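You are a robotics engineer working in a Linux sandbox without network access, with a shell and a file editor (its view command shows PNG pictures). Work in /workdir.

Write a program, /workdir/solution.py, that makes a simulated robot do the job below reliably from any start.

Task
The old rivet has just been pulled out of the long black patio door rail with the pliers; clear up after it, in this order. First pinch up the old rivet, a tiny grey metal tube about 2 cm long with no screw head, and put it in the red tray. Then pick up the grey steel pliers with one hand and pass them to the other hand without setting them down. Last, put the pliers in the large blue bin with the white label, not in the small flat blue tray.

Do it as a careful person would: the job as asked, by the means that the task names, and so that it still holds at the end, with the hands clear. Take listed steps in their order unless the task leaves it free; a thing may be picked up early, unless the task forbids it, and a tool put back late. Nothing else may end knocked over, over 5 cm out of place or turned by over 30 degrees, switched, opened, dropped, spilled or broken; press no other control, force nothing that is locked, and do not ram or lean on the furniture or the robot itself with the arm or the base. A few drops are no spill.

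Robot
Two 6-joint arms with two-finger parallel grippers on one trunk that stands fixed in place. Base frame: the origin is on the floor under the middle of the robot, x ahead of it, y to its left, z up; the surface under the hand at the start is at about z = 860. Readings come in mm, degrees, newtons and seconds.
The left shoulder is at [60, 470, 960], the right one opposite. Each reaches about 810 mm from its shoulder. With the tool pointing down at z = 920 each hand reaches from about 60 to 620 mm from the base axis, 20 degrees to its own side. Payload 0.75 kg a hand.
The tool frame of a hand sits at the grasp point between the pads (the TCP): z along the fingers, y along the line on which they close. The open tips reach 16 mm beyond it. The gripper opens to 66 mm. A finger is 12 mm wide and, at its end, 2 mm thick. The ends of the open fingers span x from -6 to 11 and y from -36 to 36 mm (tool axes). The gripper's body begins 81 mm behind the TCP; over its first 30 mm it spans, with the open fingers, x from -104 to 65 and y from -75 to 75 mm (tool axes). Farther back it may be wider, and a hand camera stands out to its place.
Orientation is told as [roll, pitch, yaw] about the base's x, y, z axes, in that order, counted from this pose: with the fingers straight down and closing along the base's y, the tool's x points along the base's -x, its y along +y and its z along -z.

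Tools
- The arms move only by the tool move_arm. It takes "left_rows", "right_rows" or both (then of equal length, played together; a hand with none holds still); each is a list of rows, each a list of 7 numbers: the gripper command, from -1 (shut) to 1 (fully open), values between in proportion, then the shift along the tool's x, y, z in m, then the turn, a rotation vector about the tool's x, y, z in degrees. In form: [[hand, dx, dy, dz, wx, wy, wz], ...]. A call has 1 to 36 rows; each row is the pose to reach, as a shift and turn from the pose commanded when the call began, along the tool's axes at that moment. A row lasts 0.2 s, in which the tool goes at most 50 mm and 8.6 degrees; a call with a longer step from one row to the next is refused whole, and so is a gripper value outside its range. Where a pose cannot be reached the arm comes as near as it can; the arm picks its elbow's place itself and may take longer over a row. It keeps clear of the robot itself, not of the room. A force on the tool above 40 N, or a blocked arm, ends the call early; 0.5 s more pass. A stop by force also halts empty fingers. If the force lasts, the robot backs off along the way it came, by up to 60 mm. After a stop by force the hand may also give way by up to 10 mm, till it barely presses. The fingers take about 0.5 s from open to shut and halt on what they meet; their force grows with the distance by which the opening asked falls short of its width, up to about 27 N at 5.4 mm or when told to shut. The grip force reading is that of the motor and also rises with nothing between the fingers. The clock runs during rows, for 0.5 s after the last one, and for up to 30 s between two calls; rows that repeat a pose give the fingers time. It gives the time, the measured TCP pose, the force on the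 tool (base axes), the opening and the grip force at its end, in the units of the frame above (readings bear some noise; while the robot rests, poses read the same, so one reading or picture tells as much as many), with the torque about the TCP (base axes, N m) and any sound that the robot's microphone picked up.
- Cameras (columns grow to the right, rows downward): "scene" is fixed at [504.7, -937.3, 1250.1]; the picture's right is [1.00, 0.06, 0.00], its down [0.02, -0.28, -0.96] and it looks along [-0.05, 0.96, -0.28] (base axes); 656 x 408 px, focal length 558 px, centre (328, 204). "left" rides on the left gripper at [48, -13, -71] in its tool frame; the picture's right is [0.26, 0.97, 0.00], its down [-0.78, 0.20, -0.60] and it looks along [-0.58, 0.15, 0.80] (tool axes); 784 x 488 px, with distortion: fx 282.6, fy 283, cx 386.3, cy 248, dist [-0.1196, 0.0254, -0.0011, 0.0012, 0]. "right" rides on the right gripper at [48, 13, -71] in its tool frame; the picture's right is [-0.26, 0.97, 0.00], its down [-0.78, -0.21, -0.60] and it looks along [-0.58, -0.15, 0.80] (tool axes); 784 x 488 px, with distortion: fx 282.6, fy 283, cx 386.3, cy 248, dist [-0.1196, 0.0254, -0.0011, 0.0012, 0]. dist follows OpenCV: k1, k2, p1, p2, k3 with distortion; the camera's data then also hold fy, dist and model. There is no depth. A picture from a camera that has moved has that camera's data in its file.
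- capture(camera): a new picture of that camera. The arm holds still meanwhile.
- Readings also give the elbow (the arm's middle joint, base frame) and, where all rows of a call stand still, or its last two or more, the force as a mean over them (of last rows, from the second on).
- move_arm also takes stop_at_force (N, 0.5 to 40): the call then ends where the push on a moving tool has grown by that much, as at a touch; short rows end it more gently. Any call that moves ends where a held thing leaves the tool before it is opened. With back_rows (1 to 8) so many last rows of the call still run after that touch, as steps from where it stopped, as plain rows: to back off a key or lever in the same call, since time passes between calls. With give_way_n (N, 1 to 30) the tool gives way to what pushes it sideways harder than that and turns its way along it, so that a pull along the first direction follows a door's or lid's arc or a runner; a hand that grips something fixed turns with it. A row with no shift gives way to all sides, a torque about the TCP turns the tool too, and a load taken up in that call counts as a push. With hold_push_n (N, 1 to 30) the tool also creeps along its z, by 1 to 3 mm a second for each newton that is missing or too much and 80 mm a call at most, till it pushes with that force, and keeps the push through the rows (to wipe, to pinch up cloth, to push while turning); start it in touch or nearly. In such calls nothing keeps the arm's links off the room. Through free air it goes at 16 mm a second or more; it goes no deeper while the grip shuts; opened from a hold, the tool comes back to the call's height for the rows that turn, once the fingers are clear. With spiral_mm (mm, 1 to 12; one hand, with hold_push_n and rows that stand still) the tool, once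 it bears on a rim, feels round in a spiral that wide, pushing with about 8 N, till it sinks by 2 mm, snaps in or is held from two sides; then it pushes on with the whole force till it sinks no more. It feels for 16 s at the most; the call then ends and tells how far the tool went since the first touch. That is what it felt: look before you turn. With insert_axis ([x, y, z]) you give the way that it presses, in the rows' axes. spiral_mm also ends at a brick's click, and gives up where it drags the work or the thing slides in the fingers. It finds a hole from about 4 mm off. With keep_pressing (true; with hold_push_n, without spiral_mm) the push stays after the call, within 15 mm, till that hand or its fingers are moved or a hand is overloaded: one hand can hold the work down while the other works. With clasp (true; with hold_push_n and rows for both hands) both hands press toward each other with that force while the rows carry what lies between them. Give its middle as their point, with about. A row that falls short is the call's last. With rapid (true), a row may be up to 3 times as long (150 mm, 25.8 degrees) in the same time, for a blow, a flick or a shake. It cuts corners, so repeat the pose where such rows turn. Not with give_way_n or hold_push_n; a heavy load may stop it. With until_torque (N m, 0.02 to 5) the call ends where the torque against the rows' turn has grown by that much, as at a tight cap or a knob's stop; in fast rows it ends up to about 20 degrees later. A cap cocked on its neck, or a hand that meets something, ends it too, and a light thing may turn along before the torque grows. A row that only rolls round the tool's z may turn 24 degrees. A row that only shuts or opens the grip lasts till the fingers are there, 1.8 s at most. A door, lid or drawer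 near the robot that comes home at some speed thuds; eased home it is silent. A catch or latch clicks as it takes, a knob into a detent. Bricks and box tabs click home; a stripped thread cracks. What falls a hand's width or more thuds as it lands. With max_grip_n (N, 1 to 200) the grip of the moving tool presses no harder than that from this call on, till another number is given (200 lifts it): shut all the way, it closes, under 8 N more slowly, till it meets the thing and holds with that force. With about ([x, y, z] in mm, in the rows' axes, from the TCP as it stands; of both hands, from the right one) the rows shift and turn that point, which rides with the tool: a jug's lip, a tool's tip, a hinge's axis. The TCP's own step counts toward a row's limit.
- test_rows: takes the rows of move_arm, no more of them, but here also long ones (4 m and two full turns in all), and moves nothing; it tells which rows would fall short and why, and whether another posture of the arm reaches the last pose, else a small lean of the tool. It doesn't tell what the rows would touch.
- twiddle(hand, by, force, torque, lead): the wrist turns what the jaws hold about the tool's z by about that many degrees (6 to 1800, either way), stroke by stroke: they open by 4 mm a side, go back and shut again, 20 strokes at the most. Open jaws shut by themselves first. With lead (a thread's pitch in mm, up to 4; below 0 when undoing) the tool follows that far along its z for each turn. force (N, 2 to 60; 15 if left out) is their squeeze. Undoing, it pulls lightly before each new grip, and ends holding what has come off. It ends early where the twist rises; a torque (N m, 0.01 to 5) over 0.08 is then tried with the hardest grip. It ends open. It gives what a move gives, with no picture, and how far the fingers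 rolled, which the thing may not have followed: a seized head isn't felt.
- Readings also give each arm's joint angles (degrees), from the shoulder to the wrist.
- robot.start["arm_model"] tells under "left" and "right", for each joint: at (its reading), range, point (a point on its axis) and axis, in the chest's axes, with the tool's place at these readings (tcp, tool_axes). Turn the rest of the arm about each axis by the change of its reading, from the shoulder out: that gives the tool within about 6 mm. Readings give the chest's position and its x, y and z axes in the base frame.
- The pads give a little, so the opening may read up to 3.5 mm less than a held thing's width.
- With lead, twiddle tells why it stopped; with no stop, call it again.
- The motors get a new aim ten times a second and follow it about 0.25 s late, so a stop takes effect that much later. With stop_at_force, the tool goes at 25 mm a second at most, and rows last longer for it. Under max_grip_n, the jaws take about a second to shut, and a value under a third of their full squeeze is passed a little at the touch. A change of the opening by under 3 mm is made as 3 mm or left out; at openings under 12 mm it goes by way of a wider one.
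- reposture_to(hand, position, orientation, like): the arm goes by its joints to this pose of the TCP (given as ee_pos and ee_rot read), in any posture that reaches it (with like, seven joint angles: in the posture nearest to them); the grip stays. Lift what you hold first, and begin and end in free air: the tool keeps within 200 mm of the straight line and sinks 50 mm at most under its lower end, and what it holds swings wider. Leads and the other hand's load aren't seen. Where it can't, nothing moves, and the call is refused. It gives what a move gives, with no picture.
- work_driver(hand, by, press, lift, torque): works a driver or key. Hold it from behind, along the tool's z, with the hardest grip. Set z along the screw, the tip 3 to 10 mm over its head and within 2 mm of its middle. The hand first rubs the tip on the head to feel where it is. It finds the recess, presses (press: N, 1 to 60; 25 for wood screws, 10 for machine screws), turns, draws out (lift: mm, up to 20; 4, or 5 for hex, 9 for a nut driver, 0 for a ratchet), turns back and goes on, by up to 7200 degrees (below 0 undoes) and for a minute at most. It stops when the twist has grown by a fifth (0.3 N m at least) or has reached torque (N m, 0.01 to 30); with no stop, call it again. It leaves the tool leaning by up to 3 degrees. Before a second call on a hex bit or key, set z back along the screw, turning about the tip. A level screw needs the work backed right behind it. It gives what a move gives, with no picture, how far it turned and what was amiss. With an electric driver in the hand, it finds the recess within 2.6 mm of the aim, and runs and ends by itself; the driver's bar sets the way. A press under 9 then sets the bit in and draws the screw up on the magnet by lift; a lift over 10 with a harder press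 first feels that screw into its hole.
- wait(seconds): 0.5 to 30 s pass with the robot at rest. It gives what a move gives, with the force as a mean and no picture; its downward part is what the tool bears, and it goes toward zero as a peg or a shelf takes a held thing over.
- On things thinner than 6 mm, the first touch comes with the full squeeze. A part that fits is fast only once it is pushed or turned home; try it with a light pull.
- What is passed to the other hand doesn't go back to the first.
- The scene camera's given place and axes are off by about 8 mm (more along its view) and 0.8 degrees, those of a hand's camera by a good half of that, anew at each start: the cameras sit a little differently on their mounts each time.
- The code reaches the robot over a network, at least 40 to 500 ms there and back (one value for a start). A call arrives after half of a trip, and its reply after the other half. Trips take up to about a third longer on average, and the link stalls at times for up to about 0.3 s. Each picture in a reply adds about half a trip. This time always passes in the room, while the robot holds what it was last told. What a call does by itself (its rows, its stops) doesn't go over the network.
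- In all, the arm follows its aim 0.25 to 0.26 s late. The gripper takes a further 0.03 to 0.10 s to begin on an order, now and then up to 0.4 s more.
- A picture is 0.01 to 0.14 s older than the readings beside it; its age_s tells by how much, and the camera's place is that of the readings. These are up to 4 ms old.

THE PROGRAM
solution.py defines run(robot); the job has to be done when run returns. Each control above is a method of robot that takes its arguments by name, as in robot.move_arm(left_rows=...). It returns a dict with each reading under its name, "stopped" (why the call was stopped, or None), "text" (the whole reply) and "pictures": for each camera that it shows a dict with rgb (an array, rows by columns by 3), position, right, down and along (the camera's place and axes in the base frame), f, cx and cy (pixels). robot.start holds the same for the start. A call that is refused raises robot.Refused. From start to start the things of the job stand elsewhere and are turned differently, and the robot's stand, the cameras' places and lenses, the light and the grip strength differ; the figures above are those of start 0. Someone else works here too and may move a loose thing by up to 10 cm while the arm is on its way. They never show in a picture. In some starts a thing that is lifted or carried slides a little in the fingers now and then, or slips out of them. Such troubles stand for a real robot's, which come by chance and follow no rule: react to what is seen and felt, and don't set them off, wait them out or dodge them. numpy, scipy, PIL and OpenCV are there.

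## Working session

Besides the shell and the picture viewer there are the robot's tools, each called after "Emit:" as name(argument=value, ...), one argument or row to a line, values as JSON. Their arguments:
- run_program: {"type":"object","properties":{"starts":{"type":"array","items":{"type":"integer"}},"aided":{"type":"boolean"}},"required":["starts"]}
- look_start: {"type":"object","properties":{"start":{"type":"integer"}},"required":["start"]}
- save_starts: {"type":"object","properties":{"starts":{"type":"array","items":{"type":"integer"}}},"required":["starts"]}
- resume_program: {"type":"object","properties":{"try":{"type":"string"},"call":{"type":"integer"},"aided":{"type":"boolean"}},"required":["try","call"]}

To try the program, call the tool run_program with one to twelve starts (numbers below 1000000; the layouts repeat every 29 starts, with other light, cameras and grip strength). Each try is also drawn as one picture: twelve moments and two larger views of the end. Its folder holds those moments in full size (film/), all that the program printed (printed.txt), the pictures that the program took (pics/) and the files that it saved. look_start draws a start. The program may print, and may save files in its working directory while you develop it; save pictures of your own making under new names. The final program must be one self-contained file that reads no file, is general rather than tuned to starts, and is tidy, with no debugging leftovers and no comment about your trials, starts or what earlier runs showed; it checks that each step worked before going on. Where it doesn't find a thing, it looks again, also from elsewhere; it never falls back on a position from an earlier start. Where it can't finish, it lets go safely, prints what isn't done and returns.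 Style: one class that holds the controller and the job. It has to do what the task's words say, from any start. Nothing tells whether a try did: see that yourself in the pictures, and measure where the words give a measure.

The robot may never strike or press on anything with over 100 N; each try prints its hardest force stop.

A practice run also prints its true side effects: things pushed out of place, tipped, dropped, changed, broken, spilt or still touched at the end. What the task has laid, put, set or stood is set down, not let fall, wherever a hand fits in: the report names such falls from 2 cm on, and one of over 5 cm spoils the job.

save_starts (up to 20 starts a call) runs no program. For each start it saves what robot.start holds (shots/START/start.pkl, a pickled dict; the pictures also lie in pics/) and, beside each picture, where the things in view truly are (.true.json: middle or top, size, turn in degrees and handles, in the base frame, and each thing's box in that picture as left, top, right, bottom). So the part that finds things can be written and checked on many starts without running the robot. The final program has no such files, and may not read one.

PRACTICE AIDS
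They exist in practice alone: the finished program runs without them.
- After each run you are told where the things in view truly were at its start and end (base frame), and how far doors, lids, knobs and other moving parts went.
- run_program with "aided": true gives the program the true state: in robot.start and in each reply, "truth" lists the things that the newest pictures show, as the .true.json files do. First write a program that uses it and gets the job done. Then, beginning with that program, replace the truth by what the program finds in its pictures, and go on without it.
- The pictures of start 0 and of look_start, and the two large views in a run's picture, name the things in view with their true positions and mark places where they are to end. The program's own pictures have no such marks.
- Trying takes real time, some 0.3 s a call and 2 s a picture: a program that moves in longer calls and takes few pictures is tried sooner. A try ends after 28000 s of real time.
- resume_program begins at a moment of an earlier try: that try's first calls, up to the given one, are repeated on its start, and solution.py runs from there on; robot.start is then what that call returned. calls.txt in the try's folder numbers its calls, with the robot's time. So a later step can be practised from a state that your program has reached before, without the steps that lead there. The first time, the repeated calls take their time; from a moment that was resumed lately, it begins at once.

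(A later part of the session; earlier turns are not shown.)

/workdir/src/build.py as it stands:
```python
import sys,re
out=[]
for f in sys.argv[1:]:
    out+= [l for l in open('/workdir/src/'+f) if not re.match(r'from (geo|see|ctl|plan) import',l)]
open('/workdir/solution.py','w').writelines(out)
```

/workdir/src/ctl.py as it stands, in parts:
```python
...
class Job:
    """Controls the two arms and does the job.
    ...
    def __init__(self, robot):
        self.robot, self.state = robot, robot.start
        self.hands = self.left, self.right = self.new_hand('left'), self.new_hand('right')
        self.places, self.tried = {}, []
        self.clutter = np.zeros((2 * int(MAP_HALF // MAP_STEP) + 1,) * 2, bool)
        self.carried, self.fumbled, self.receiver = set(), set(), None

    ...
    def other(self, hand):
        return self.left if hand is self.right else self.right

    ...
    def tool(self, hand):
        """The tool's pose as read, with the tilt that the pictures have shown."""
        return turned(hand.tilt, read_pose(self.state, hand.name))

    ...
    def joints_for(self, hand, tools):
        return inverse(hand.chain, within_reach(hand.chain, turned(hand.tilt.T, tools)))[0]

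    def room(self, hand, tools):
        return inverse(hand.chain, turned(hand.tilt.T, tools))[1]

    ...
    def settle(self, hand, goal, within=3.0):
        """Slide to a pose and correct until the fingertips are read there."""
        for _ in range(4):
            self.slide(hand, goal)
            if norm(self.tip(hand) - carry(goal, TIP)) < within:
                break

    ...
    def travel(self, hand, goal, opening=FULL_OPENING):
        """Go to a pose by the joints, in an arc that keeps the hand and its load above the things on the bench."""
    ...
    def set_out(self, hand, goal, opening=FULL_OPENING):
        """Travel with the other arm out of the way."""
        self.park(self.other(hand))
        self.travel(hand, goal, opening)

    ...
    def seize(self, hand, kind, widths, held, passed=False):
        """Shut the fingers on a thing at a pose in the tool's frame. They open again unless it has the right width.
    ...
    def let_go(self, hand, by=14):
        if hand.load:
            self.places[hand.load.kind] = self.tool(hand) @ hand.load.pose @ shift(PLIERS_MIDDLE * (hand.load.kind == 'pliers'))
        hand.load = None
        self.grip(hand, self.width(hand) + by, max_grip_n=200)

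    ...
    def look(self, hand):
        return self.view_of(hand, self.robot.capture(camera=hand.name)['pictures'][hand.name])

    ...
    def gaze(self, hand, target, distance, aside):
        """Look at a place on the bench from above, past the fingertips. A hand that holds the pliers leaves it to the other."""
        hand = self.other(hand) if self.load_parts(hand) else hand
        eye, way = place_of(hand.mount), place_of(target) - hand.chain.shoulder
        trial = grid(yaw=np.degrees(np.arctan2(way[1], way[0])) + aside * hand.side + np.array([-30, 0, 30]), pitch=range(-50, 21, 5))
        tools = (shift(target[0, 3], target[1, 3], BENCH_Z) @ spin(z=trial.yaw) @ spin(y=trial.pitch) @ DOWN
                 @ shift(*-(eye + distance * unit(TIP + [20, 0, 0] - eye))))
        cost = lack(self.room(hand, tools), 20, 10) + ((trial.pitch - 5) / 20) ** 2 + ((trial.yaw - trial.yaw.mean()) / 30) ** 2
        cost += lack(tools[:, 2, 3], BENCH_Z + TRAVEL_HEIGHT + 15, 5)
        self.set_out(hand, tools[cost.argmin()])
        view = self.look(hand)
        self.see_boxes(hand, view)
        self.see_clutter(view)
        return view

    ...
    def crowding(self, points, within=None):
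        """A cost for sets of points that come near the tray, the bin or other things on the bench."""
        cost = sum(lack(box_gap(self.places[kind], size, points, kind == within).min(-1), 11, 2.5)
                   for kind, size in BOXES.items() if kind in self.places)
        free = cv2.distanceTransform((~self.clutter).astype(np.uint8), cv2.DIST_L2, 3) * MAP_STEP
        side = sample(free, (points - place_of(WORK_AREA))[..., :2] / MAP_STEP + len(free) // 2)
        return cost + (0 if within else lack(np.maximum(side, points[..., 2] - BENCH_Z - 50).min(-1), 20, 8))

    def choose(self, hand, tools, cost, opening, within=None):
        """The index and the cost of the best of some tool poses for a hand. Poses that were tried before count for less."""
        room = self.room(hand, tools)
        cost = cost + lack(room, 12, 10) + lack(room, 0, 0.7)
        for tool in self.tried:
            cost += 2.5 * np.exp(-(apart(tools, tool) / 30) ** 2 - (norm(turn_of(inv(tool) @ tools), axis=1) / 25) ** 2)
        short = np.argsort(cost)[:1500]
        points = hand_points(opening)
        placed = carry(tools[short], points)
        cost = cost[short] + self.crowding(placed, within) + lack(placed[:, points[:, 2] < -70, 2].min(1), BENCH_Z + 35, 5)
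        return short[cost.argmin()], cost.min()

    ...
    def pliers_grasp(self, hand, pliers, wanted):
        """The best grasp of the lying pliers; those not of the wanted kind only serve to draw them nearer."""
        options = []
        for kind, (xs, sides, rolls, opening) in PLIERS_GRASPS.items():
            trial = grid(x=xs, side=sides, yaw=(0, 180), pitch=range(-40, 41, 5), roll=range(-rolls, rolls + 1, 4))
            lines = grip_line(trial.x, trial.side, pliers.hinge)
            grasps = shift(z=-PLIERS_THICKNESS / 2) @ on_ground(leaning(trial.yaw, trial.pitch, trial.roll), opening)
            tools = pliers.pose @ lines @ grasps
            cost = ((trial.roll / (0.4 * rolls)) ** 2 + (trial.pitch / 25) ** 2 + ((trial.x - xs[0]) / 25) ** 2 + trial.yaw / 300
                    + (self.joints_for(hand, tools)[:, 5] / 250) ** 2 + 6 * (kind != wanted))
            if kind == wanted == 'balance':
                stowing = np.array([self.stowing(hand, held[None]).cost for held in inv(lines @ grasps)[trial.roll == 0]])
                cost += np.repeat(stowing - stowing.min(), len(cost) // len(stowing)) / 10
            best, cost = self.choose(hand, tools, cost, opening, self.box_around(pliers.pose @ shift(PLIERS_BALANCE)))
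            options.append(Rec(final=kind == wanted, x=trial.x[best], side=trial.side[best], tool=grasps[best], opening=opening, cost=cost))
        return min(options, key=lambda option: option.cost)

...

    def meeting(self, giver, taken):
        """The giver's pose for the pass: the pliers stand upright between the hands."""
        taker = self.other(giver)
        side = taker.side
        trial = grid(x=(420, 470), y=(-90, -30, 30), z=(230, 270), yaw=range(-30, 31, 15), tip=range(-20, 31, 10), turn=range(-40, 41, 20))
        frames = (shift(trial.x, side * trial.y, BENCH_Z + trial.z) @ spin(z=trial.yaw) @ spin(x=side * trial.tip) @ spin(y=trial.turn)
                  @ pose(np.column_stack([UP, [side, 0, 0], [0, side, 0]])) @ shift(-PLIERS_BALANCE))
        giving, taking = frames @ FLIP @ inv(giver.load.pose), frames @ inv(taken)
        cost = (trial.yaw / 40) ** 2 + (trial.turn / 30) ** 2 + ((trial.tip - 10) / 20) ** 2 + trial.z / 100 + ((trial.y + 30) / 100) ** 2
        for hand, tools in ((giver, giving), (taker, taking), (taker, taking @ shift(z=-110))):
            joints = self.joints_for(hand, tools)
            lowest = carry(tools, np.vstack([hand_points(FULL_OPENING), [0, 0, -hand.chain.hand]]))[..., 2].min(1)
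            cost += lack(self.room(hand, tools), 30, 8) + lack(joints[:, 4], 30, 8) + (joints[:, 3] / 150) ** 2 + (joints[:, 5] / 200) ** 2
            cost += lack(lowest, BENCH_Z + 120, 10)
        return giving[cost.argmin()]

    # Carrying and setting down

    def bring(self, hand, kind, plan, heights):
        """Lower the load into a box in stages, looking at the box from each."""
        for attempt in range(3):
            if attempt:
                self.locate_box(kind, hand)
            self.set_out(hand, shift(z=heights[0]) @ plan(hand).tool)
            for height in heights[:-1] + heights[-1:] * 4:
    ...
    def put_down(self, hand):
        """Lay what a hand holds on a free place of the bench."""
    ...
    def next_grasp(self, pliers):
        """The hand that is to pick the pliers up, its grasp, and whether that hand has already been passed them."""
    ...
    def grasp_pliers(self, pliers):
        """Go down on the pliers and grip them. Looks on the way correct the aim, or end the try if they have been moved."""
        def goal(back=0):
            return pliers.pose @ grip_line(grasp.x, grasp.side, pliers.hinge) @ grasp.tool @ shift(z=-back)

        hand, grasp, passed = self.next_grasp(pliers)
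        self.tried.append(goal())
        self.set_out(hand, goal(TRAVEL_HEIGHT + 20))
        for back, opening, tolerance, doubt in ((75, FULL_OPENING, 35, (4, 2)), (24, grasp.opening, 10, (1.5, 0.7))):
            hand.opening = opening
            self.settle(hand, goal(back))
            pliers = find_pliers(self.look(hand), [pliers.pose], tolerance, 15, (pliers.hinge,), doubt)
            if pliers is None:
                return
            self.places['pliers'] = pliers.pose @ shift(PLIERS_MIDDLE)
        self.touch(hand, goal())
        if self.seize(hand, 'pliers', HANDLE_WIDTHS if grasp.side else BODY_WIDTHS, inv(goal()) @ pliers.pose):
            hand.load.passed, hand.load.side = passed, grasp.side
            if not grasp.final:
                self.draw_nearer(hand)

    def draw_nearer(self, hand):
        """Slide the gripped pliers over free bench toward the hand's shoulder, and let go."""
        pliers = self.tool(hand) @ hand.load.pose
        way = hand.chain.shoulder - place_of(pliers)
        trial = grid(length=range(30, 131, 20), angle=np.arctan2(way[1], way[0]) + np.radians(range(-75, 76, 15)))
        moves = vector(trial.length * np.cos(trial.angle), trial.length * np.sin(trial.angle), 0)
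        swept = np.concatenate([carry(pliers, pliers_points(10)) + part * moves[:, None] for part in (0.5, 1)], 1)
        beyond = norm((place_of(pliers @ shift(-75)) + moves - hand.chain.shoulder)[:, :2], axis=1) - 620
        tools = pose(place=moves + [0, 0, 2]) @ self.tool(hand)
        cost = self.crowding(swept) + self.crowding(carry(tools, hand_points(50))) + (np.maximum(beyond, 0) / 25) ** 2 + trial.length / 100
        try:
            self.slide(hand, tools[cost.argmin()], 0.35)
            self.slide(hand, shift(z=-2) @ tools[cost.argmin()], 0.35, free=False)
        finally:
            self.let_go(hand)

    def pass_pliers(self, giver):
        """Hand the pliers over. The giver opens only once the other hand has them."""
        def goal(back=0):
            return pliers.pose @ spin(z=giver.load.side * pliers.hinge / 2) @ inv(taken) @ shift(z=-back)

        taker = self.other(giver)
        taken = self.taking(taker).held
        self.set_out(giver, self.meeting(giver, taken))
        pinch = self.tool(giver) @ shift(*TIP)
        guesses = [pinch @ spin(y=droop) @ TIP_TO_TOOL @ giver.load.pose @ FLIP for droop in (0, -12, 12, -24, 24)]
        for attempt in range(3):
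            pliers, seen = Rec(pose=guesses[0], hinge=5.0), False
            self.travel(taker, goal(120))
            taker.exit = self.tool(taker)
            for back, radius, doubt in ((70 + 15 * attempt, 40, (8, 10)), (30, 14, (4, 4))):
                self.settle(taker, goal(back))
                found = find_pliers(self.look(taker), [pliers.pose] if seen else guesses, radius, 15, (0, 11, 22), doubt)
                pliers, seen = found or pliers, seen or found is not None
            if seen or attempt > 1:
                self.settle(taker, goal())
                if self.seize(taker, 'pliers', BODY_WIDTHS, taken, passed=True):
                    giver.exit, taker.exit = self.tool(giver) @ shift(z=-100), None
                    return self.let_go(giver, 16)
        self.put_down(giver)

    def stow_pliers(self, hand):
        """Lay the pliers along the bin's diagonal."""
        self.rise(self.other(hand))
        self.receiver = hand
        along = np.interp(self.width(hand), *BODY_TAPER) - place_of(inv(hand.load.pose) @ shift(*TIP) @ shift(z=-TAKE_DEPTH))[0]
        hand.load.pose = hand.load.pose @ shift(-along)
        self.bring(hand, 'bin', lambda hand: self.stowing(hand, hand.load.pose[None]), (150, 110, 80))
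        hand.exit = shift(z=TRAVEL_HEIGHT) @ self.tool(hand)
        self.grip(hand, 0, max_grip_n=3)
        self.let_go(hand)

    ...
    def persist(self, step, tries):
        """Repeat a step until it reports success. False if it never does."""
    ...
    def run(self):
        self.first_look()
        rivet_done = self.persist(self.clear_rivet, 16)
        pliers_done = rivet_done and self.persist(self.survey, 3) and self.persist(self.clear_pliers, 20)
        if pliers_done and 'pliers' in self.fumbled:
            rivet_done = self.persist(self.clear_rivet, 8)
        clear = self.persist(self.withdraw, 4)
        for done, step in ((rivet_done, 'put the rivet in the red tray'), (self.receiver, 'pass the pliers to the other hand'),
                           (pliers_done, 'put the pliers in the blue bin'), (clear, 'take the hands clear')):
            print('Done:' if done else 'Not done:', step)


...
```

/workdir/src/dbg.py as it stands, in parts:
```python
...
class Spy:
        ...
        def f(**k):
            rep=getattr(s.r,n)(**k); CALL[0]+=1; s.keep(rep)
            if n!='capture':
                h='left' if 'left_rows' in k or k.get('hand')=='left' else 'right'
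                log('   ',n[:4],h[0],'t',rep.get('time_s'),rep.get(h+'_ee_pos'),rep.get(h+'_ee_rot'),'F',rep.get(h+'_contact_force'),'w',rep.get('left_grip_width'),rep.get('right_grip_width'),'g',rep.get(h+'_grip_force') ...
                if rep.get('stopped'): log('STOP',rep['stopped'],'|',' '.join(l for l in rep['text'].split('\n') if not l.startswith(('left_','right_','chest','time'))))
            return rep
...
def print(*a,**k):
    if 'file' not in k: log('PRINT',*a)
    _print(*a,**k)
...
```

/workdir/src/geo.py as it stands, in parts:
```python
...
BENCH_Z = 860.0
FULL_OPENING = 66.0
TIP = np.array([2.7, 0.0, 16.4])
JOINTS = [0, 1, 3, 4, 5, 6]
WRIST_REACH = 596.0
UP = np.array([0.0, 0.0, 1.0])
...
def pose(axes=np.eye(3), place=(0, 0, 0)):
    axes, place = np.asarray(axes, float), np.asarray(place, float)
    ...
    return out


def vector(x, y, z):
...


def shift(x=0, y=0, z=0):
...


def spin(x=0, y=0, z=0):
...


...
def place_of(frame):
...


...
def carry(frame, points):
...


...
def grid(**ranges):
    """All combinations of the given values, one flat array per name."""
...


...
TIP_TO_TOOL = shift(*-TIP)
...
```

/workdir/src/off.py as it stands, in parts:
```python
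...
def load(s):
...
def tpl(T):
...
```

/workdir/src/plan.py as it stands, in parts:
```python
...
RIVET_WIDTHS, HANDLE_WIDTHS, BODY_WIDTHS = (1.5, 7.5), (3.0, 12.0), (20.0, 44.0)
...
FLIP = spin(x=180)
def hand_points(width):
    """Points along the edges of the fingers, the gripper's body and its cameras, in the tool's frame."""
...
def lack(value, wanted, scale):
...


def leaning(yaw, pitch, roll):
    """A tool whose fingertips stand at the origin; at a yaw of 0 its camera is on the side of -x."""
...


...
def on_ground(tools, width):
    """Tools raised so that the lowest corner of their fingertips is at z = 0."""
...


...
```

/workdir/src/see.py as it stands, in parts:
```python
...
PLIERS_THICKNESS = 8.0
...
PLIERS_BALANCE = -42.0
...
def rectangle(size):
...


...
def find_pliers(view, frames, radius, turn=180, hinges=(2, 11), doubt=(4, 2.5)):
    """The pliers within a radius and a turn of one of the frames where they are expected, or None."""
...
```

View /workdir/src/m.png

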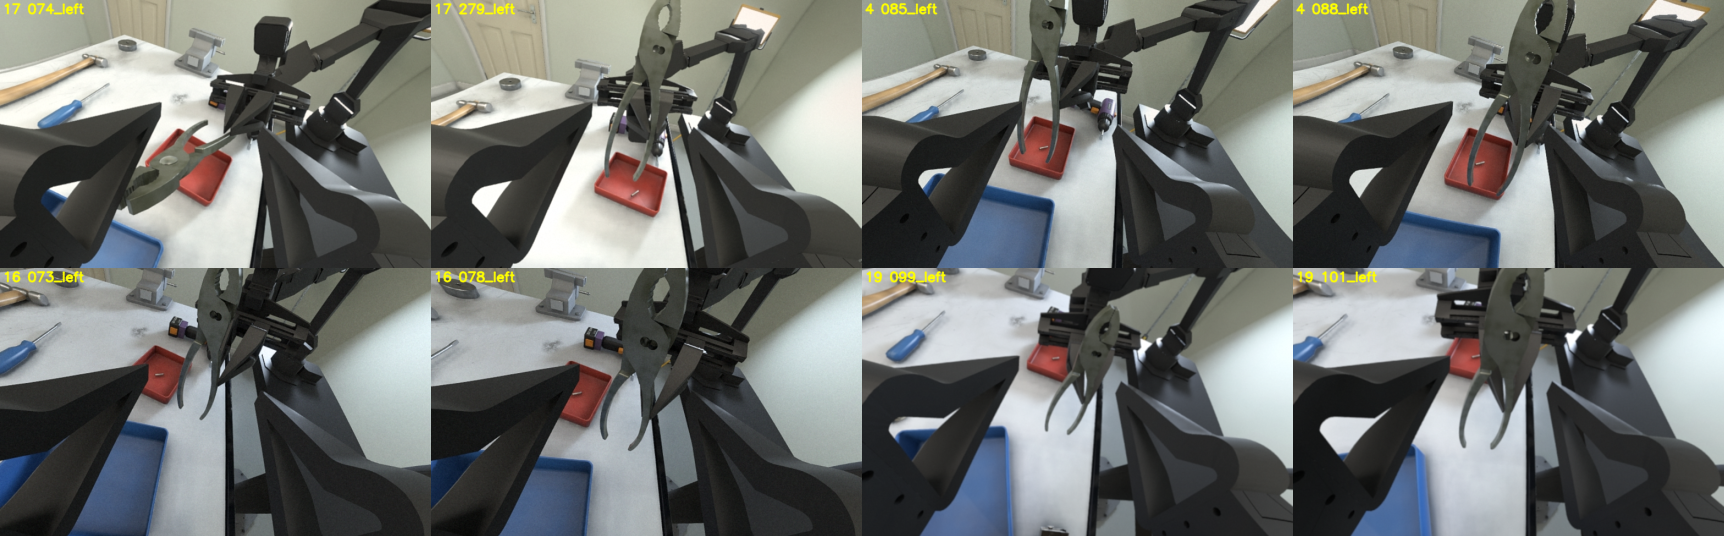

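```bash
cd /workdir/src; grep -h "<< seize" -B1 ../runs/010_*/log.txt | grep "move r" | sed 's/.* w / w /' | head -20 | tr '\n' ';'; cat > /workdir/solution.py <<'E'
def run(robot):
    for k in range(3):
        robot.capture(camera='right'); r=robot.wait(seconds=3)
        print(r['time_s'],r['right_grip_width'],[t for t in r.get('truth',[]) if t['name']=='slip-joint pliers'])
    r=robot.capture(camera='scene'); print([t for t in r.get('truth',[]) if t['name']=='slip-joint pliers'])
E
```

```text
 w 66.00 3.60 g 23.20  ; w 66.00 6.30 g 23.30  ; w 66.00 3.60 g 33.20  ; w 66.00 6.30 g 32.90  ; w 66.10 3.60 g 32.80  ; w 66.10 7.90 g 32.60  ; w 66.10 23.80 g 0.00  ; w 66.10 27.00 g 32.60  ; w 66.10 34.60 g 32.90  ; w 66.10 23.90 g 0.00  ; w 66.10 23.90 g 0.00  ; w 66.10 6.50 g 32.60  ; w 66.00 3.60 g 30.70  ; w 66.00 28.10 g 31.40  ; w 66.00 6.30 g 30.70  ; w 66.00 3.60 g 23.10  ; w 66.00 7.80 g 22.50  ; w 65.90 3.60 g 32.90  ; w 65.90 6.30 g 33.10  ;
```

Emit:
resume_program(
  try="010_start17",
  call=51,
  aided=true,
)

```text
start 17: the program ran to its end; ended at 139 s after 7 calls; force stops 3, the hardest at 40 N; side effects: pliers jaw is still touched; picture: runs/011_start17/film.png
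truly, at the start (base frame, mm): old hollow rivet middle [370.0, 70.0, 862.0], turned -90.0 degrees; red scrap tray middle [468.0, -73.0, 875.0], turned -8.0 degrees; slip-joint pliers middle [680.0, -104.0, 866.0], turned 135.0 degrees; blue roller bin middle [545.0, 172.0, 890.0], turned 93.0 degrees; driver chuck middle [353.0, -229.0, 885.0], turned to -0.0 degrees (shut 0.0, open 360.0); old slotted screw middle [379.0, 254.0, 898.0], turned 0.0 degrees; torque collar middle [351.0, -256.0, 885.0], turned to 80.0 degrees (shut 0.0, open 240.0); worn wheel at the rail's vice end middle [360.0, 313.0, 897.0], turned to 0.0 degrees (shut 0.0, open 360.0); direction switch middle [319.0, -306.0, 885.0], slid to 14.0 (shut 0.0, open 14.0); driver trigger middle [389.0, -294.0, 885.0], slid to -0.0 (shut 0.0, open 8.0); cordless driver middle [399.0, -320.0, 885.0], turned 86.0 degrees; orange front battery latch middle [493.0, -298.0, 885.0], turned to -0.0 degrees (shut 0.0, open 7.0); orange-latched battery middle [483.0, -326.0, 885.0], turned 86.0 degrees; deck board offcut middle [388.0, 434.0, 872.0], turned -90.0 degrees; pliers handle middle [655.0, -112.0, 864.0], turned to 11.0 degrees (shut 0.0, open 26.0)
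truly, at the end (base frame, mm): old hollow rivet middle [465.0, -78.0, 866.0], turned -42.0 degrees; red scrap tray middle [470.0, -71.0, 875.0], turned -8.0 degrees; slip-joint pliers middle [456.0, 1.0, 1046.0], turned 82.0 degrees; blue roller bin middle [545.0, 172.0, 890.0], turned 93.0 degrees; pliers handle middle [441.0, 10.0, 1054.0], turned to 1.3 degrees (shut 0.0, open 26.0); worn wheel at the rail's vice end middle [360.0, 313.0, 897.0], turned to 0.0 degrees (shut 0.0, open 360.0); old slotted screw middle [379.0, 254.0, 898.0], turned 0.0 degrees; driver chuck middle [353.0, -229.0, 885.0], turned to -0.0 degrees (shut 0.0, open 360.0); deck board offcut middle [388.0, 434.0, 872.0], turned -90.0 degrees; torque collar middle [351.0, -256.0, 885.0], turned to 80.0 degrees (shut 0.0, open 240.0); driver trigger middle [389.0, -294.0, 885.0], slid to -0.0 (shut 0.0, open 8.0); orange front battery latch middle [493.0, -298.0, 885.0], turned to -0.0 degrees (shut 0.0, open 7.0); cordless driver middle [399.0, -320.0, 885.0], turned 86.0 degrees; orange-latched battery middle [483.0, -326.0, 885.0], turned 86.0 degrees; nylon roller wheel middle [715.0, 112.0, 867.0], turned to -0.0 degrees (shut 0.0, open 360.0); new nylon roller middle [737.0, 118.0, 867.0], turned -10.0 degrees
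truly, parts that move: driver chuck turns from 0 (shut) to 360 (open) degrees: -0 at the start, -0 to -0 on the way, -0 at the end; torque collar turns from 0 (shut) to 240 (open) degrees: 80 at the start, 80 to 80 on the way, 80 at the end; worn wheel at the rail's vice end turns from 0 (shut) to 360 (open) degrees: 0 at the start, 0 to 0 on the way, 0 at the end; direction switch slides from 0 (shut) to 14 (open) mm: 14 at the start, 14 to 14 on the way, 14 at the end; driver trigger slides from 0 (shut) to 8 (open) mm: -0 at the start, -0 to -0 on the way, -0 at the end; orange front battery latch turns from 0 (shut) to 7 (open) degrees: -0 at the start, -0 to -0 on the way, -0 at the end; pliers handle turns from 0 (shut) to 26 (open) degrees: 11 at the start, -0 to 11 on the way, 1.3 at the end; nylon roller wheel turns from 0 (shut) to 360 (open) degrees: -0 at the start, -0 to -0 on the way, -0 at the end
130.8 6.1 [{'name': 'slip-joint pliers', 'centre': [456.0, 2.0, 1045.0], 'size': [198.0, 40.0, 12.0], 'yaw': 81.0, 'tilt': 34, 'foot_top_z': [992.0, 1099.0]}]
134.8 6.1 [{'name': 'slip-joint pliers', 'centre': [456.0, 1.0, 1046.0], 'size': [198.0, 40.0, 12.0], 'yaw': 82.0, 'tilt': 34, 'foot_top_z': [992.0, 1099.0]}]
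138.9 6.1 [{'name': 'slip-joint pliers', 'centre': [456.0, 1.0, 1046.0], 'size': [198.0, 40.0, 12.0], 'yaw': 82.0, 'tilt': 34, 'foot_top_z': [992.0, 1100.0]}]
[{'name': 'slip-joint pliers', 'centre': [456.0, 1.0, 1046.0], 'size': [198.0, 40.0, 12.0], 'yaw': 82.0, 'tilt': 34, 'foot_top_z': [992.0, 1100.0]}]
```

```bash
cd /workdir/src; python3 - <<'E'
import re
s=open('geo.py').read().replace("WRIST_REACH = 596.0","WRIST_REACH = 586.0"); open('geo.py','w').write(s)
s=open('ctl.py').read()
s=s.replace("cost = cost + lack(room, 12, 10) + lack(room, 0, 0.7)","cost = cost + lack(room, 6, 8) + lack(room, 0, 0.7)")
s=s.replace("cost = lack(self.room(hand, tools), 20, 10) +","cost = lack(self.room(hand, tools), 12, 10) +")
s=s.replace("""            options.append(Rec(final=kind == wanted, x=trial.x[best], side=trial.side[best], tool=grasps[best], opening=opening, cost=cost))
""","""            square = lines[best] @ shift(z=-PLIERS_THICKNESS / 2) @ on_ground(leaning(trial.yaw[best], trial.pitch[best], 0), opening)
            options.append(Rec(final=kind == wanted, x=trial.x[best], side=trial.side[best], tool=grasps[best], held=inv(square),
                               opening=opening, cost=cost))
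""")
a=s.index("    def meeting("); b=s.index("    # Carrying and setting down")
s=s[:a]+'''    def meeting(self, giver, taken):
        """The giver's pose for the pass. The pliers hang head down between the hands, so that they can't topple in the pinch."""
        taker = self.other(giver)
        side = taker.side
        trial = grid(x=(400, 440, 480), y=(-90, -30, 30), z=(180, 220, 260), yaw=range(-30, 31, 15), tip=range(-20, 31, 10), turn=(-20, 0, 20))
        frames = (shift(trial.x, side * trial.y, BENCH_Z + trial.z) @ spin(z=trial.yaw) @ spin(x=side * trial.tip) @ spin(y=trial.turn)
                  @ pose(np.column_stack([-UP, [-side, 0, 0], [0, side, 0]])) @ shift(-PLIERS_BALANCE))
        giving, taking = frames @ FLIP @ inv(giver.load.pose), frames @ inv(taken)
        cost = (trial.yaw / 40) ** 2 + (trial.turn / 20) ** 2 + ((trial.tip - 5) / 15) ** 2 + trial.z / 100 + ((trial.y + 30) / 100) ** 2
        cost += np.minimum(self.crowding(vector(trial.x, side * trial.y, BENCH_Z)[:, None] + rectangle((90, 90))[0] @ np.eye(2, 3)), 1)
        for hand, tools in ((giver, giving), (taker, taking), (taker, taking @ shift(z=-120))):
            joints = self.joints_for(hand, tools)
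            lowest = carry(tools, np.vstack([hand_points(FULL_OPENING), [0, 0, -hand.chain.hand - 30]]))[..., 2].min(1)
            cost += lack(self.room(hand, tools), 30, 8) + lack(joints[:, 4], 30, 8) + (joints[:, 3] / 150) ** 2 + (joints[:, 5] / 200) ** 2
            cost += lack(lowest, BENCH_Z + 110, 10)
        return giving[cost.argmin()]

'''+s[b:]
s=s.replace("if self.seize(hand, 'pliers', HANDLE_WIDTHS if grasp.side else BODY_WIDTHS, inv(goal()) @ pliers.pose):","if self.seize(hand, 'pliers', HANDLE_WIDTHS if grasp.side else BODY_WIDTHS, grasp.held):")
s=s.replace("self.draw_nearer(hand)","self.draw_nearer(hand, pliers.pose)").replace("""    def draw_nearer(self, hand):
        \"\"\"Slide the gripped pliers over free bench toward the hand's shoulder, and let go.\"\"\"
        pliers = self.tool(hand) @ hand.load.pose
""","""    def draw_nearer(self, hand, pliers):
        \"\"\"Slide the gripped pliers over free bench toward the hand's shoulder, and let go.\"\"\"
""")
a=s.index("    def pass_pliers("); b=s.index("    def stow_pliers")
s=s[:a]+'''    def pass_pliers(self, giver):
        """Hand the pliers over. The giver opens only once the other hand has them.

        If they can't be seen or gripped, they are laid down for a new start; only after that is the way in tried unseen.
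        """
        def goal(back=0):
            return pliers.pose @ spin(z=giver.load.side * pliers.hinge / 2) @ inv(taken) @ shift(z=-back)

        taker = self.other(giver)
        taken = self.taking(taker).held
        self.set_out(giver, self.meeting(giver, taken))
        pinch = self.tool(giver) @ shift(*TIP)
        guesses = [pinch @ spin(y=droop) @ TIP_TO_TOOL @ giver.load.pose @ FLIP for droop in (0, -14, 14, -28, 28, -42, 42)]
        for attempt, aside in enumerate((0, 25, -25)):
            pliers = Rec(pose=guesses[0], hinge=3.0)
            self.travel(taker, goal(115) @ shift(y=aside))
            seen = find_pliers(self.look(taker), guesses, 45, 20, (0, 11), (10, 10))
            if seen is None and (attempt < 2 or not self.failed_passes):
                continue
            pliers = seen or pliers
            self.settle(taker, goal(100), 10)
            taker.exit = self.tool(taker)
            for back, radius, doubt in ((65, 25, (6, 8)), (30, 14, (4, 4))):
                self.settle(taker, goal(back))
                pliers = find_pliers(self.look(taker), [pliers.pose], radius, 15, (0, 11), doubt) or pliers
            self.settle(taker, goal())
            if self.seize(taker, 'pliers', BODY_WIDTHS, taken, passed=True):
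                giver.exit, taker.exit = self.tool(giver) @ shift(z=-100), None
                return self.let_go(giver, 16)
        self.failed_passes += 1
        self.put_down(giver)

'''+s[b:]
s=s.replace("self.carried, self.fumbled, self.receiver = set(), set(), None","self.carried, self.fumbled, self.receiver, self.failed_passes = set(), set(), None, 0")
s=s.replace("self.persist(self.clear_pliers, 20)","self.persist(self.clear_pliers, 30)")
open('ctl.py','w').write(s)
E
cat > fake.py <<'E'
# offline planning check on the saved starts
import sys,pickle,runpy,os,time,numpy as np
from off import load,tpl
from ctl import *
np.set_printoptions(precision=0,suppress=True,linewidth=220)
for s in map(int,sys.argv[1:]):
    st,T=load(s)
    class R: start=st; Refused=RuntimeError
    j=Job(R())
    for k,n in(('tray','red scrap tray'),('bin','blue roller bin')): j.places[k]=shift(*T[n]['centre'][:2],860)@spin(z=T[n]['yaw'])
    h,g,_=j.next_grasp(Rec(pose=tpl(T),hinge=11)); h.load=Rec(kind='pliers',pose=g.held)
    t=j.taking(j.other(h)); f=j.meeting(h,t.held); P=f@g.held; tk=P@FLIP@inv(t.held); z=g.tool[:3,2]
    print(s,h.name[0],'final' if g.final else 'DRAG',g.x,g.side,'p/r',np.degrees(np.arcsin(z[:2])),'c%.1f'%g.cost,'| fall %.0f c%.1f lean %.0f'%(t.fall,t.cost,np.degrees(np.arcsin(t.held[2,0]))),'| meet',place_of(P),'tilt %.0f'%np.degrees(np.arccos(-P[2,0])),j.joints_for(h,f),j.joints_for(j.other(h),tk),'room %.0f %.0f'%(j.room(h,f),j.room(j.other(h),tk)))
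E
python3 fake.py $(seq 0 28) 2>&1 | grep -v -i "warn\|q = "; grep -h "<< stowing" ../runs/010_start{7,12,16,19}/log.txt | awk '{print $1,$4,$(NF-1),$NF}' | awk 'NR%6==0' | tr '\n' ';'
```

```text
  free = cv2.distanceTransform((~self.clutter).astype(np.uint8), cv2.DIST_L2, 3) * MAP_STEP
0 r final -76.0 1.0 p/r [-5.  0.] c0.5 | fall 21 c13.1 lean -32 | meet [ 406. -109. 1003.] tilt 28 [ 38.  -0. 116. 114.  23.  53.] [  47.   71.   41.  140.   90. -135.] room 31 -62
1 r final -84.0 -1.0 p/r [ 5. 16.] c1.9 | fall 17 c7.9 lean -24 | meet [ 406. -109. 1003.] tilt 28 [ 50.  -4. 116.  69.   7.  74.] [  46.   70.   41.  134.   88. -134.] room -2 -46
2 r final -76.0 1.0 p/r [5. 0.] c0.0 | fall 9 c2.2 lean -12 | meet [ 406. -109. 1003.] tilt 28 [ 40.  -1. 110.  68.  19.  99.] [  44.   67.   41.  124.   86. -132.] room 22 -30
3 r final -76.0 1.0 p/r [  0. -16.] c1.7 | fall 13 c9.0 lean -24 | meet [ 406. -109. 1003.] tilt 28 [ 39.  -1. 113.  93.  20.  73.] [  46.   70.   41.  134.   88. -134.] room 23 -46
4 r final -76.0 1.0 p/r [  0. -24.] c3.7 | fall 6 c0.7 lean -0 | meet [ 406. -109. 1003.] tilt 28 [ 39.  -1. 113.  93.  20.  73.] [  42.   64.   41.  113.   83. -128.] room 23 -4
5 r final -76.0 1.0 p/r [5. 0.] c0.1 | fall 6 c0.8 lean -0 | meet [ 406. -109. 1003.] tilt 28 [ 40.  -1. 110.  68.  19.  99.] [  42.   64.   41.  113.   83. -128.] room 22 -4
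6 r final -76.0 1.0 p/r [0. 0.] c0.0 | fall 10 c6.0 lean -12 | meet [ 406. -109. 1003.] tilt 28 [ 39.  -1. 113.  93.  20.  73.] [  44.   67.   41.  124.   86. -132.] room 23 -30
7 r final -76.0 -1.0 p/r [0. 0.] c0.0 | fall 25 c17.6 lean -28 | meet [ 406. -109. 1003.] tilt 28 [ 47.  -3. 119. 115.  13.  26.] [  46.   71.   41.  137.   89. -135.] room 11 -54
8 r final -76.0 1.0 p/r [-40.  -8.] c4.2 | fall 6 c1.3 lean -4 | meet [ 406. -109. 1003.] tilt 28 [  37.   16.  123.  153.   73. -168.] [  43.   65.   41.  117.   84. -130.] room 9 -10
9 r final -76.0 -1.0 p/r [-24.  12.] c2.1 | fall 9 c2.2 lean -12 | meet [ 406. -109. 1003.] tilt 28 [ 38.   7. 124. 133.  53.   2.] [  44.   67.   41.  124.   86. -132.] room 77 -30
10 r final -76.0 -1.0 p/r [-20.  12.] c1.7 | fall 23 c13.8 lean -36 | meet [ 406. -109. 1003.] tilt 28 [ 39.   4. 124. 133.  46.   3.] [  48.   72.   41.  143.   90. -135.] room 75 -71
11 r final -76.0 1.0 p/r [-15. -12.] c1.5 | fall 6 c0.7 lean -0 | meet [ 406. -109. 1003.] tilt 28 [ 37.   3. 121. 136.  36.  30.] [  42.   64.   41.  113.   83. -128.] room 56 -4
12 r final -76.0 1.0 p/r [-20.  -4.] c1.1 | fall 29 c27.9 lean -36 | meet [ 406. -109. 1003.] tilt 28 [ 37.   5. 122. 142.  44.  24.] [  48.   72.   41.  143.   90. -135.] room 60 -71
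13 r final -76.0 1.0 p/r [-5. -8.] c0.6 | fall 9 c2.5 lean -12 | meet [ 406. -109. 1003.] tilt 28 [ 38.   0. 116. 113.  23.  53.] [  44.   67.   41.  124.   86. -132.] room 31 -30
14 r final -76.0 1.0 p/r [-10.  -4.] c0.5 | fall 9 c1.9 lean -8 | meet [ 406. -109. 1003.] tilt 28 [ 38.   1. 119. 127.  29.  39.] [  43.   66.   41.  120.   85. -131.] room 42 -17
15 r final -76.0 -1.0 p/r [5. 0.] c0.1 | fall 6 c0.7 lean -0 | meet [ 406. -109. 1003.] tilt 28 [ 49.  -3. 117.  81.   7.  61.] [  42.   64.   41.  113.   83. -128.] room -2 -4
16 r final -76.0 1.0 p/r [ -9. -24.] c4.0 | fall 17 c7.9 lean -24 | meet [ 406. -109. 1003.] tilt 28 [ 38.   1. 118. 127.  29.  39.] [  46.   70.   41.  134.   88. -134.] room 42 -46
17 r final -76.0 1.0 p/r [  0. -32.] c6.4 | fall 6 c0.7 lean -0 | meet [ 406. -109. 1003.] tilt 28 [ 39.  -1. 113.  93.  20.  73.] [  42.   64.   41.  113.   83. -128.] room 23 -4
18 r final -76.0 -1.0 p/r [0. 0.] c0.0 | fall 6 c1.3 lean -4 | meet [ 406. -109. 1003.] tilt 28 [ 47.  -3. 119. 115.  13.  26.] [  43.   65.   41.  117.   84. -130.] room 11 -10
19 r DRAG -10.0 0.0 p/r [-35.   0.] c8.6 | fall 9 c2.2 lean -8 | meet [ 406. -109. 1003.] tilt 28 [  31.   21.  127.  140.   78. -178.] [  43.   66.   41.  120.   85. -131.] room -13 -17
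20 r final -76.0 1.0 p/r [0. 0.] c0.3 | fall 23 c13.8 lean -36 | meet [ 406. -109. 1003.] tilt 28 [ 39.  -1. 113.  93.  20.  73.] [  48.   72.   41.  143.   90. -135.] room 23 -71
21 r final -76.0 -1.0 p/r [-24.  16.] c2.8 | fall 6 c1.3 lean -4 | meet [ 406. -109. 1003.] tilt 28 [ 38.   7. 124. 133.  53.   2.] [  43.   65.   41.  117.   84. -130.] room 77 -11
22 r final -76.0 1.0 p/r [0. 0.] c0.1 | fall 13 c9.1 lean -24 | meet [ 406. -109. 1003.] tilt 28 [ 39.  -1. 113.  93.  20.  73.] [  46.   70.   41.  134.   88. -134.] room 23 -46
23 r final -76.0 1.0 p/r [-25.  -8.] c1.7 | fall 9 c1.6 lean -8 | meet [ 406. -109. 1003.] tilt 28 [ 37.   7. 123. 146.  51.  19.] [  43.   66.   41.  120.   85. -131.] room 52 -17
24 r final -76.0 -1.0 p/r [-5.  0.] c0.5 | fall 6 c1.5 lean -4 | meet [ 406. -109. 1003.] tilt 28 [ 45.  -2. 121. 125.  21.  15.] [  43.   65.   41.  117.   84. -130.] room 27 -11
25 r final -76.0 1.0 p/r [0. 0.] c0.2 | fall 21 c11.5 lean -28 | meet [ 406. -109. 1003.] tilt 28 [ 39.  -1. 113.  93.  20.  73.] [  46.   71.   41.  137.   89. -135.] room 23 -54
26 r final -76.0 -1.0 p/r [-29.  16.] c3.2 | fall 9 c4.4 lean -16 | meet [ 406. -109. 1003.] tilt 28 [ 37.  10. 124. 133.  61.  -0.] [  44.   68.   41.  127.   87. -133.] room 77 -32
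27 r final -76.0 1.0 p/r [ 15. -12.] c1.6 | fall 9 c2.2 lean -12 | meet [ 406. -109. 1003.] tilt 28 [ 41.   0. 102.  31.  27. 135.] [  44.   67.   41.  124.   86. -132.] room 39 -30
28 r final -76.0 1.0 p/r [-20.   0.] c1.1 | fall 10 c3.3 lean -8 | meet [ 406. -109. 1003.] tilt 28 [ 37.   5. 122. 142.  44.  24.] [  43.   66.   41.  120.   85. -131.] room 60 -17
[49] 65.90 fall=25.36 cost=18.13};[72] 24.10 fall=29.36 cost=22.77};[59] 22.80 fall=32.22 cost=32.75};[48] 66.00 fall=9.10 cost=5.96};[33] 66.00 fall=8.91 cost=2.17};[60] 66.00 fall=8.91 cost=2.51};[68] 66.00 fall=8.91 cost=2.51};[93] 24.40 fall=16.91 cost=6.43};
```

```bash
cd /workdir/src; sed -i 's/free = cv2.distanceTransform((~self.clutter).astype(np.uint8), cv2.DIST_L2, 3) \* MAP_STEP/free = np.minimum(cv2.distanceTransform((~self.clutter).astype(np.uint8), cv2.DIST_L2, 3), 50) * MAP_STEP/' ctl.py; python3 fake.py $(seq 0 28) 2>&1 | grep -v -i "warn\|q = " | sed 's/\. / /g; s/\.\]/]/g; s/  */ /g; s/\[ /[/g'
```

```text
0 r final -76.0 1.0 p/r [-5 0] c0.5 | fall 21 c13.1 lean -32 | meet [480 -16 1081] tilt 20 [28 36 76 125 75 71] [35 37 72 115 62 -119] room 63 60
1 r final -84.0 -1.0 p/r [5 16] c1.9 | fall 17 c7.9 lean -24 | meet [402 -23 1079] tilt 10 [43 2 111 130 41 32] [38 34 78 112 75 -118] room 67 66
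2 r final -76.0 1.0 p/r [5 0] c0.0 | fall 9 c2.2 lean -12 | meet [480 -23 1039] tilt 10 [26 34 73 103 68 83] [35 37 72 105 58 -114] room 67 60
3 r final -76.0 1.0 p/r [0 -16] c1.7 | fall 13 c9.0 lean -24 | meet [402 -23 1079] tilt 10 [36 11 105 129 52 59] [38 34 78 112 75 -118] room 87 65
4 r final -76.0 1.0 p/r [0 -24] c3.7 | fall 6 c0.7 lean -0 | meet [480 -23 1039] tilt 10 [27 34 76 110 69 78] [35 35 68 87 54 -98] room 65 52
5 r final -76.0 1.0 p/r [5 0] c0.1 | fall 6 c0.8 lean -0 | meet [480 -23 1039] tilt 10 [26 34 73 103 68 83] [35 35 68 87 54 -98] room 67 52
6 r final -76.0 1.0 p/r [0 0] c0.0 | fall 10 c6.0 lean -12 | meet [480 -23 1039] tilt 10 [27 34 76 110 69 78] [35 37 72 105 58 -114] room 65 60
7 r final -76.0 -1.0 p/r [0 0] c0.0 | fall 25 c17.6 lean -28 | meet [402 -23 1079] tilt 10 [43 6 112 136 49 25] [38 36 78 116 78 -120] room 72 63
8 r final -76.0 1.0 p/r [-40 -8] c4.2 | fall 6 c1.3 lean -4 | meet [480 -23 1079] tilt 10 [35 43 77 154 86 -124] [35 33 65 89 55 -96] room 36 46
9 r final -76.0 -1.0 p/r [-24 12] c2.1 | fall 9 c2.2 lean -12 | meet [402 -23 1079] tilt 10 [43 21 109 148 82 13] [37 31 75 98 69 -108] room 48 71
10 r final -76.0 -1.0 p/r [-20 12] c1.7 | fall 23 c13.8 lean -36 | meet [444 -16 1081] tilt 20 [40 28 101 149 86 14] [35 41 66 112 77 -113] room 45 49
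11 r final -76.0 1.0 p/r [-15 -12] c1.5 | fall 6 c0.7 lean -0 | meet [480 -23 1079] tilt 10 [29 34 78 127 72 69] [35 33 63 82 55 -90] room 65 40
12 r final -76.0 1.0 p/r [-20 -4] c1.1 | fall 29 c27.9 lean -36 | meet [400 -16 1081] tilt 20 [37 29 98 146 87 52] [41 27 92 127 65 -133] room 52 77
13 r final -76.0 1.0 p/r [-5 -8] c0.6 | fall 9 c2.5 lean -12 | meet [402 -23 1039] tilt 10 [37 16 110 139 62 47] [37 34 78 101 70 -114] room 66 67
14 r final -76.0 1.0 p/r [-10 -4] c0.5 | fall 9 c1.9 lean -8 | meet [480 -23 1079] tilt 10 [28 33 77 121 70 74] [35 34 67 95 56 -102] room 68 51
15 r final -76.0 -1.0 p/r [5 0] c0.1 | fall 6 c0.7 lean -0 | meet [440 -83 1039] tilt 10 [25 13 107 108 70 42] [43 36 65 87 46 -96] room 105 46
16 r final -76.0 1.0 p/r [-9 -24] c4.0 | fall 17 c7.9 lean -24 | meet [402 37 1079] tilt 10 [44 21 98 147 55 45] [32 28 89 110 82 -120] room 49 78
17 r final -76.0 1.0 p/r [0 -32] c6.4 | fall 6 c0.7 lean -0 | meet [480 -23 1039] tilt 10 [27 34 76 110 69 78] [35 35 68 87 54 -98] room 65 52
18 r final -76.0 -1.0 p/r [0 0] c0.0 | fall 6 c1.3 lean -4 | meet [480 -23 1039] tilt 10 [30 26 90 114 69 43] [35 35 70 93 55 -104] room 82 57
19 r DRAG -10.0 0.0 p/r [-35 0] c8.6 | fall 9 c2.2 lean -8 | meet [480 -37 1079] tilt 10 [30 38 85 127 81 -132] [36 40 71 122 65 -123] room 59 55
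20 r final -76.0 1.0 p/r [0 0] c0.3 | fall 23 c13.8 lean -36 | meet [404 44 1081] tilt 20 [43 21 98 144 58 47] [32 29 89 112 83 -121] room 56 77
21 r final -76.0 -1.0 p/r [-24 16] c2.8 | fall 6 c1.3 lean -4 | meet [440 -83 1079] tilt 10 [28 26 100 129 95 33] [43 35 62 89 47 -94] room 56 39
22 r final -76.0 1.0 p/r [0 0] c0.1 | fall 13 c9.1 lean -24 | meet [402 37 1079] tilt 10 [43 17 96 133 46 57] [32 28 89 110 82 -120] room 75 78
23 r final -76.0 1.0 p/r [-25 -8] c1.7 | fall 9 c1.6 lean -8 | meet [480 -23 1079] tilt 10 [32 37 79 139 78 62] [35 34 67 95 56 -102] room 59 51
24 r final -76.0 -1.0 p/r [-5 0] c0.5 | fall 6 c1.5 lean -4 | meet [440 -83 1039] tilt 10 [25 18 107 116 80 35] [43 37 67 95 47 -103] room 86 51
25 r final -76.0 1.0 p/r [0 0] c0.2 | fall 21 c11.5 lean -28 | meet [442 -23 1079] tilt 10 [33 16 97 124 53 64] [35 42 66 114 77 -114] room 90 49
26 r final -76.0 -1.0 p/r [-29 16] c3.2 | fall 9 c4.4 lean -16 | meet [480 -23 1079] tilt 10 [33 39 79 135 91 36] [35 35 70 107 59 -112] room 56 58
27 r final -76.0 1.0 p/r [15 -12] c1.6 | fall 9 c2.2 lean -12 | meet [402 37 1039] tilt 10 [41 17 93 108 40 77] [31 28 89 99 77 -118] room 64 79
28 r final -76.0 1.0 p/r [-20 0] c1.1 | fall 10 c3.3 lean -8 | meet [400 -23 1079] tilt 10 [36 24 99 138 78 56] [41 21 88 103 51 -113] room 68 87
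```

```bash
cd /workdir/src; python3 build.py geo.py see.py plan.py ctl.py dbg.py; python3 -c "import ast;ast.parse(open('/workdir/solution.py').read())"
```

```text
(no output)
```

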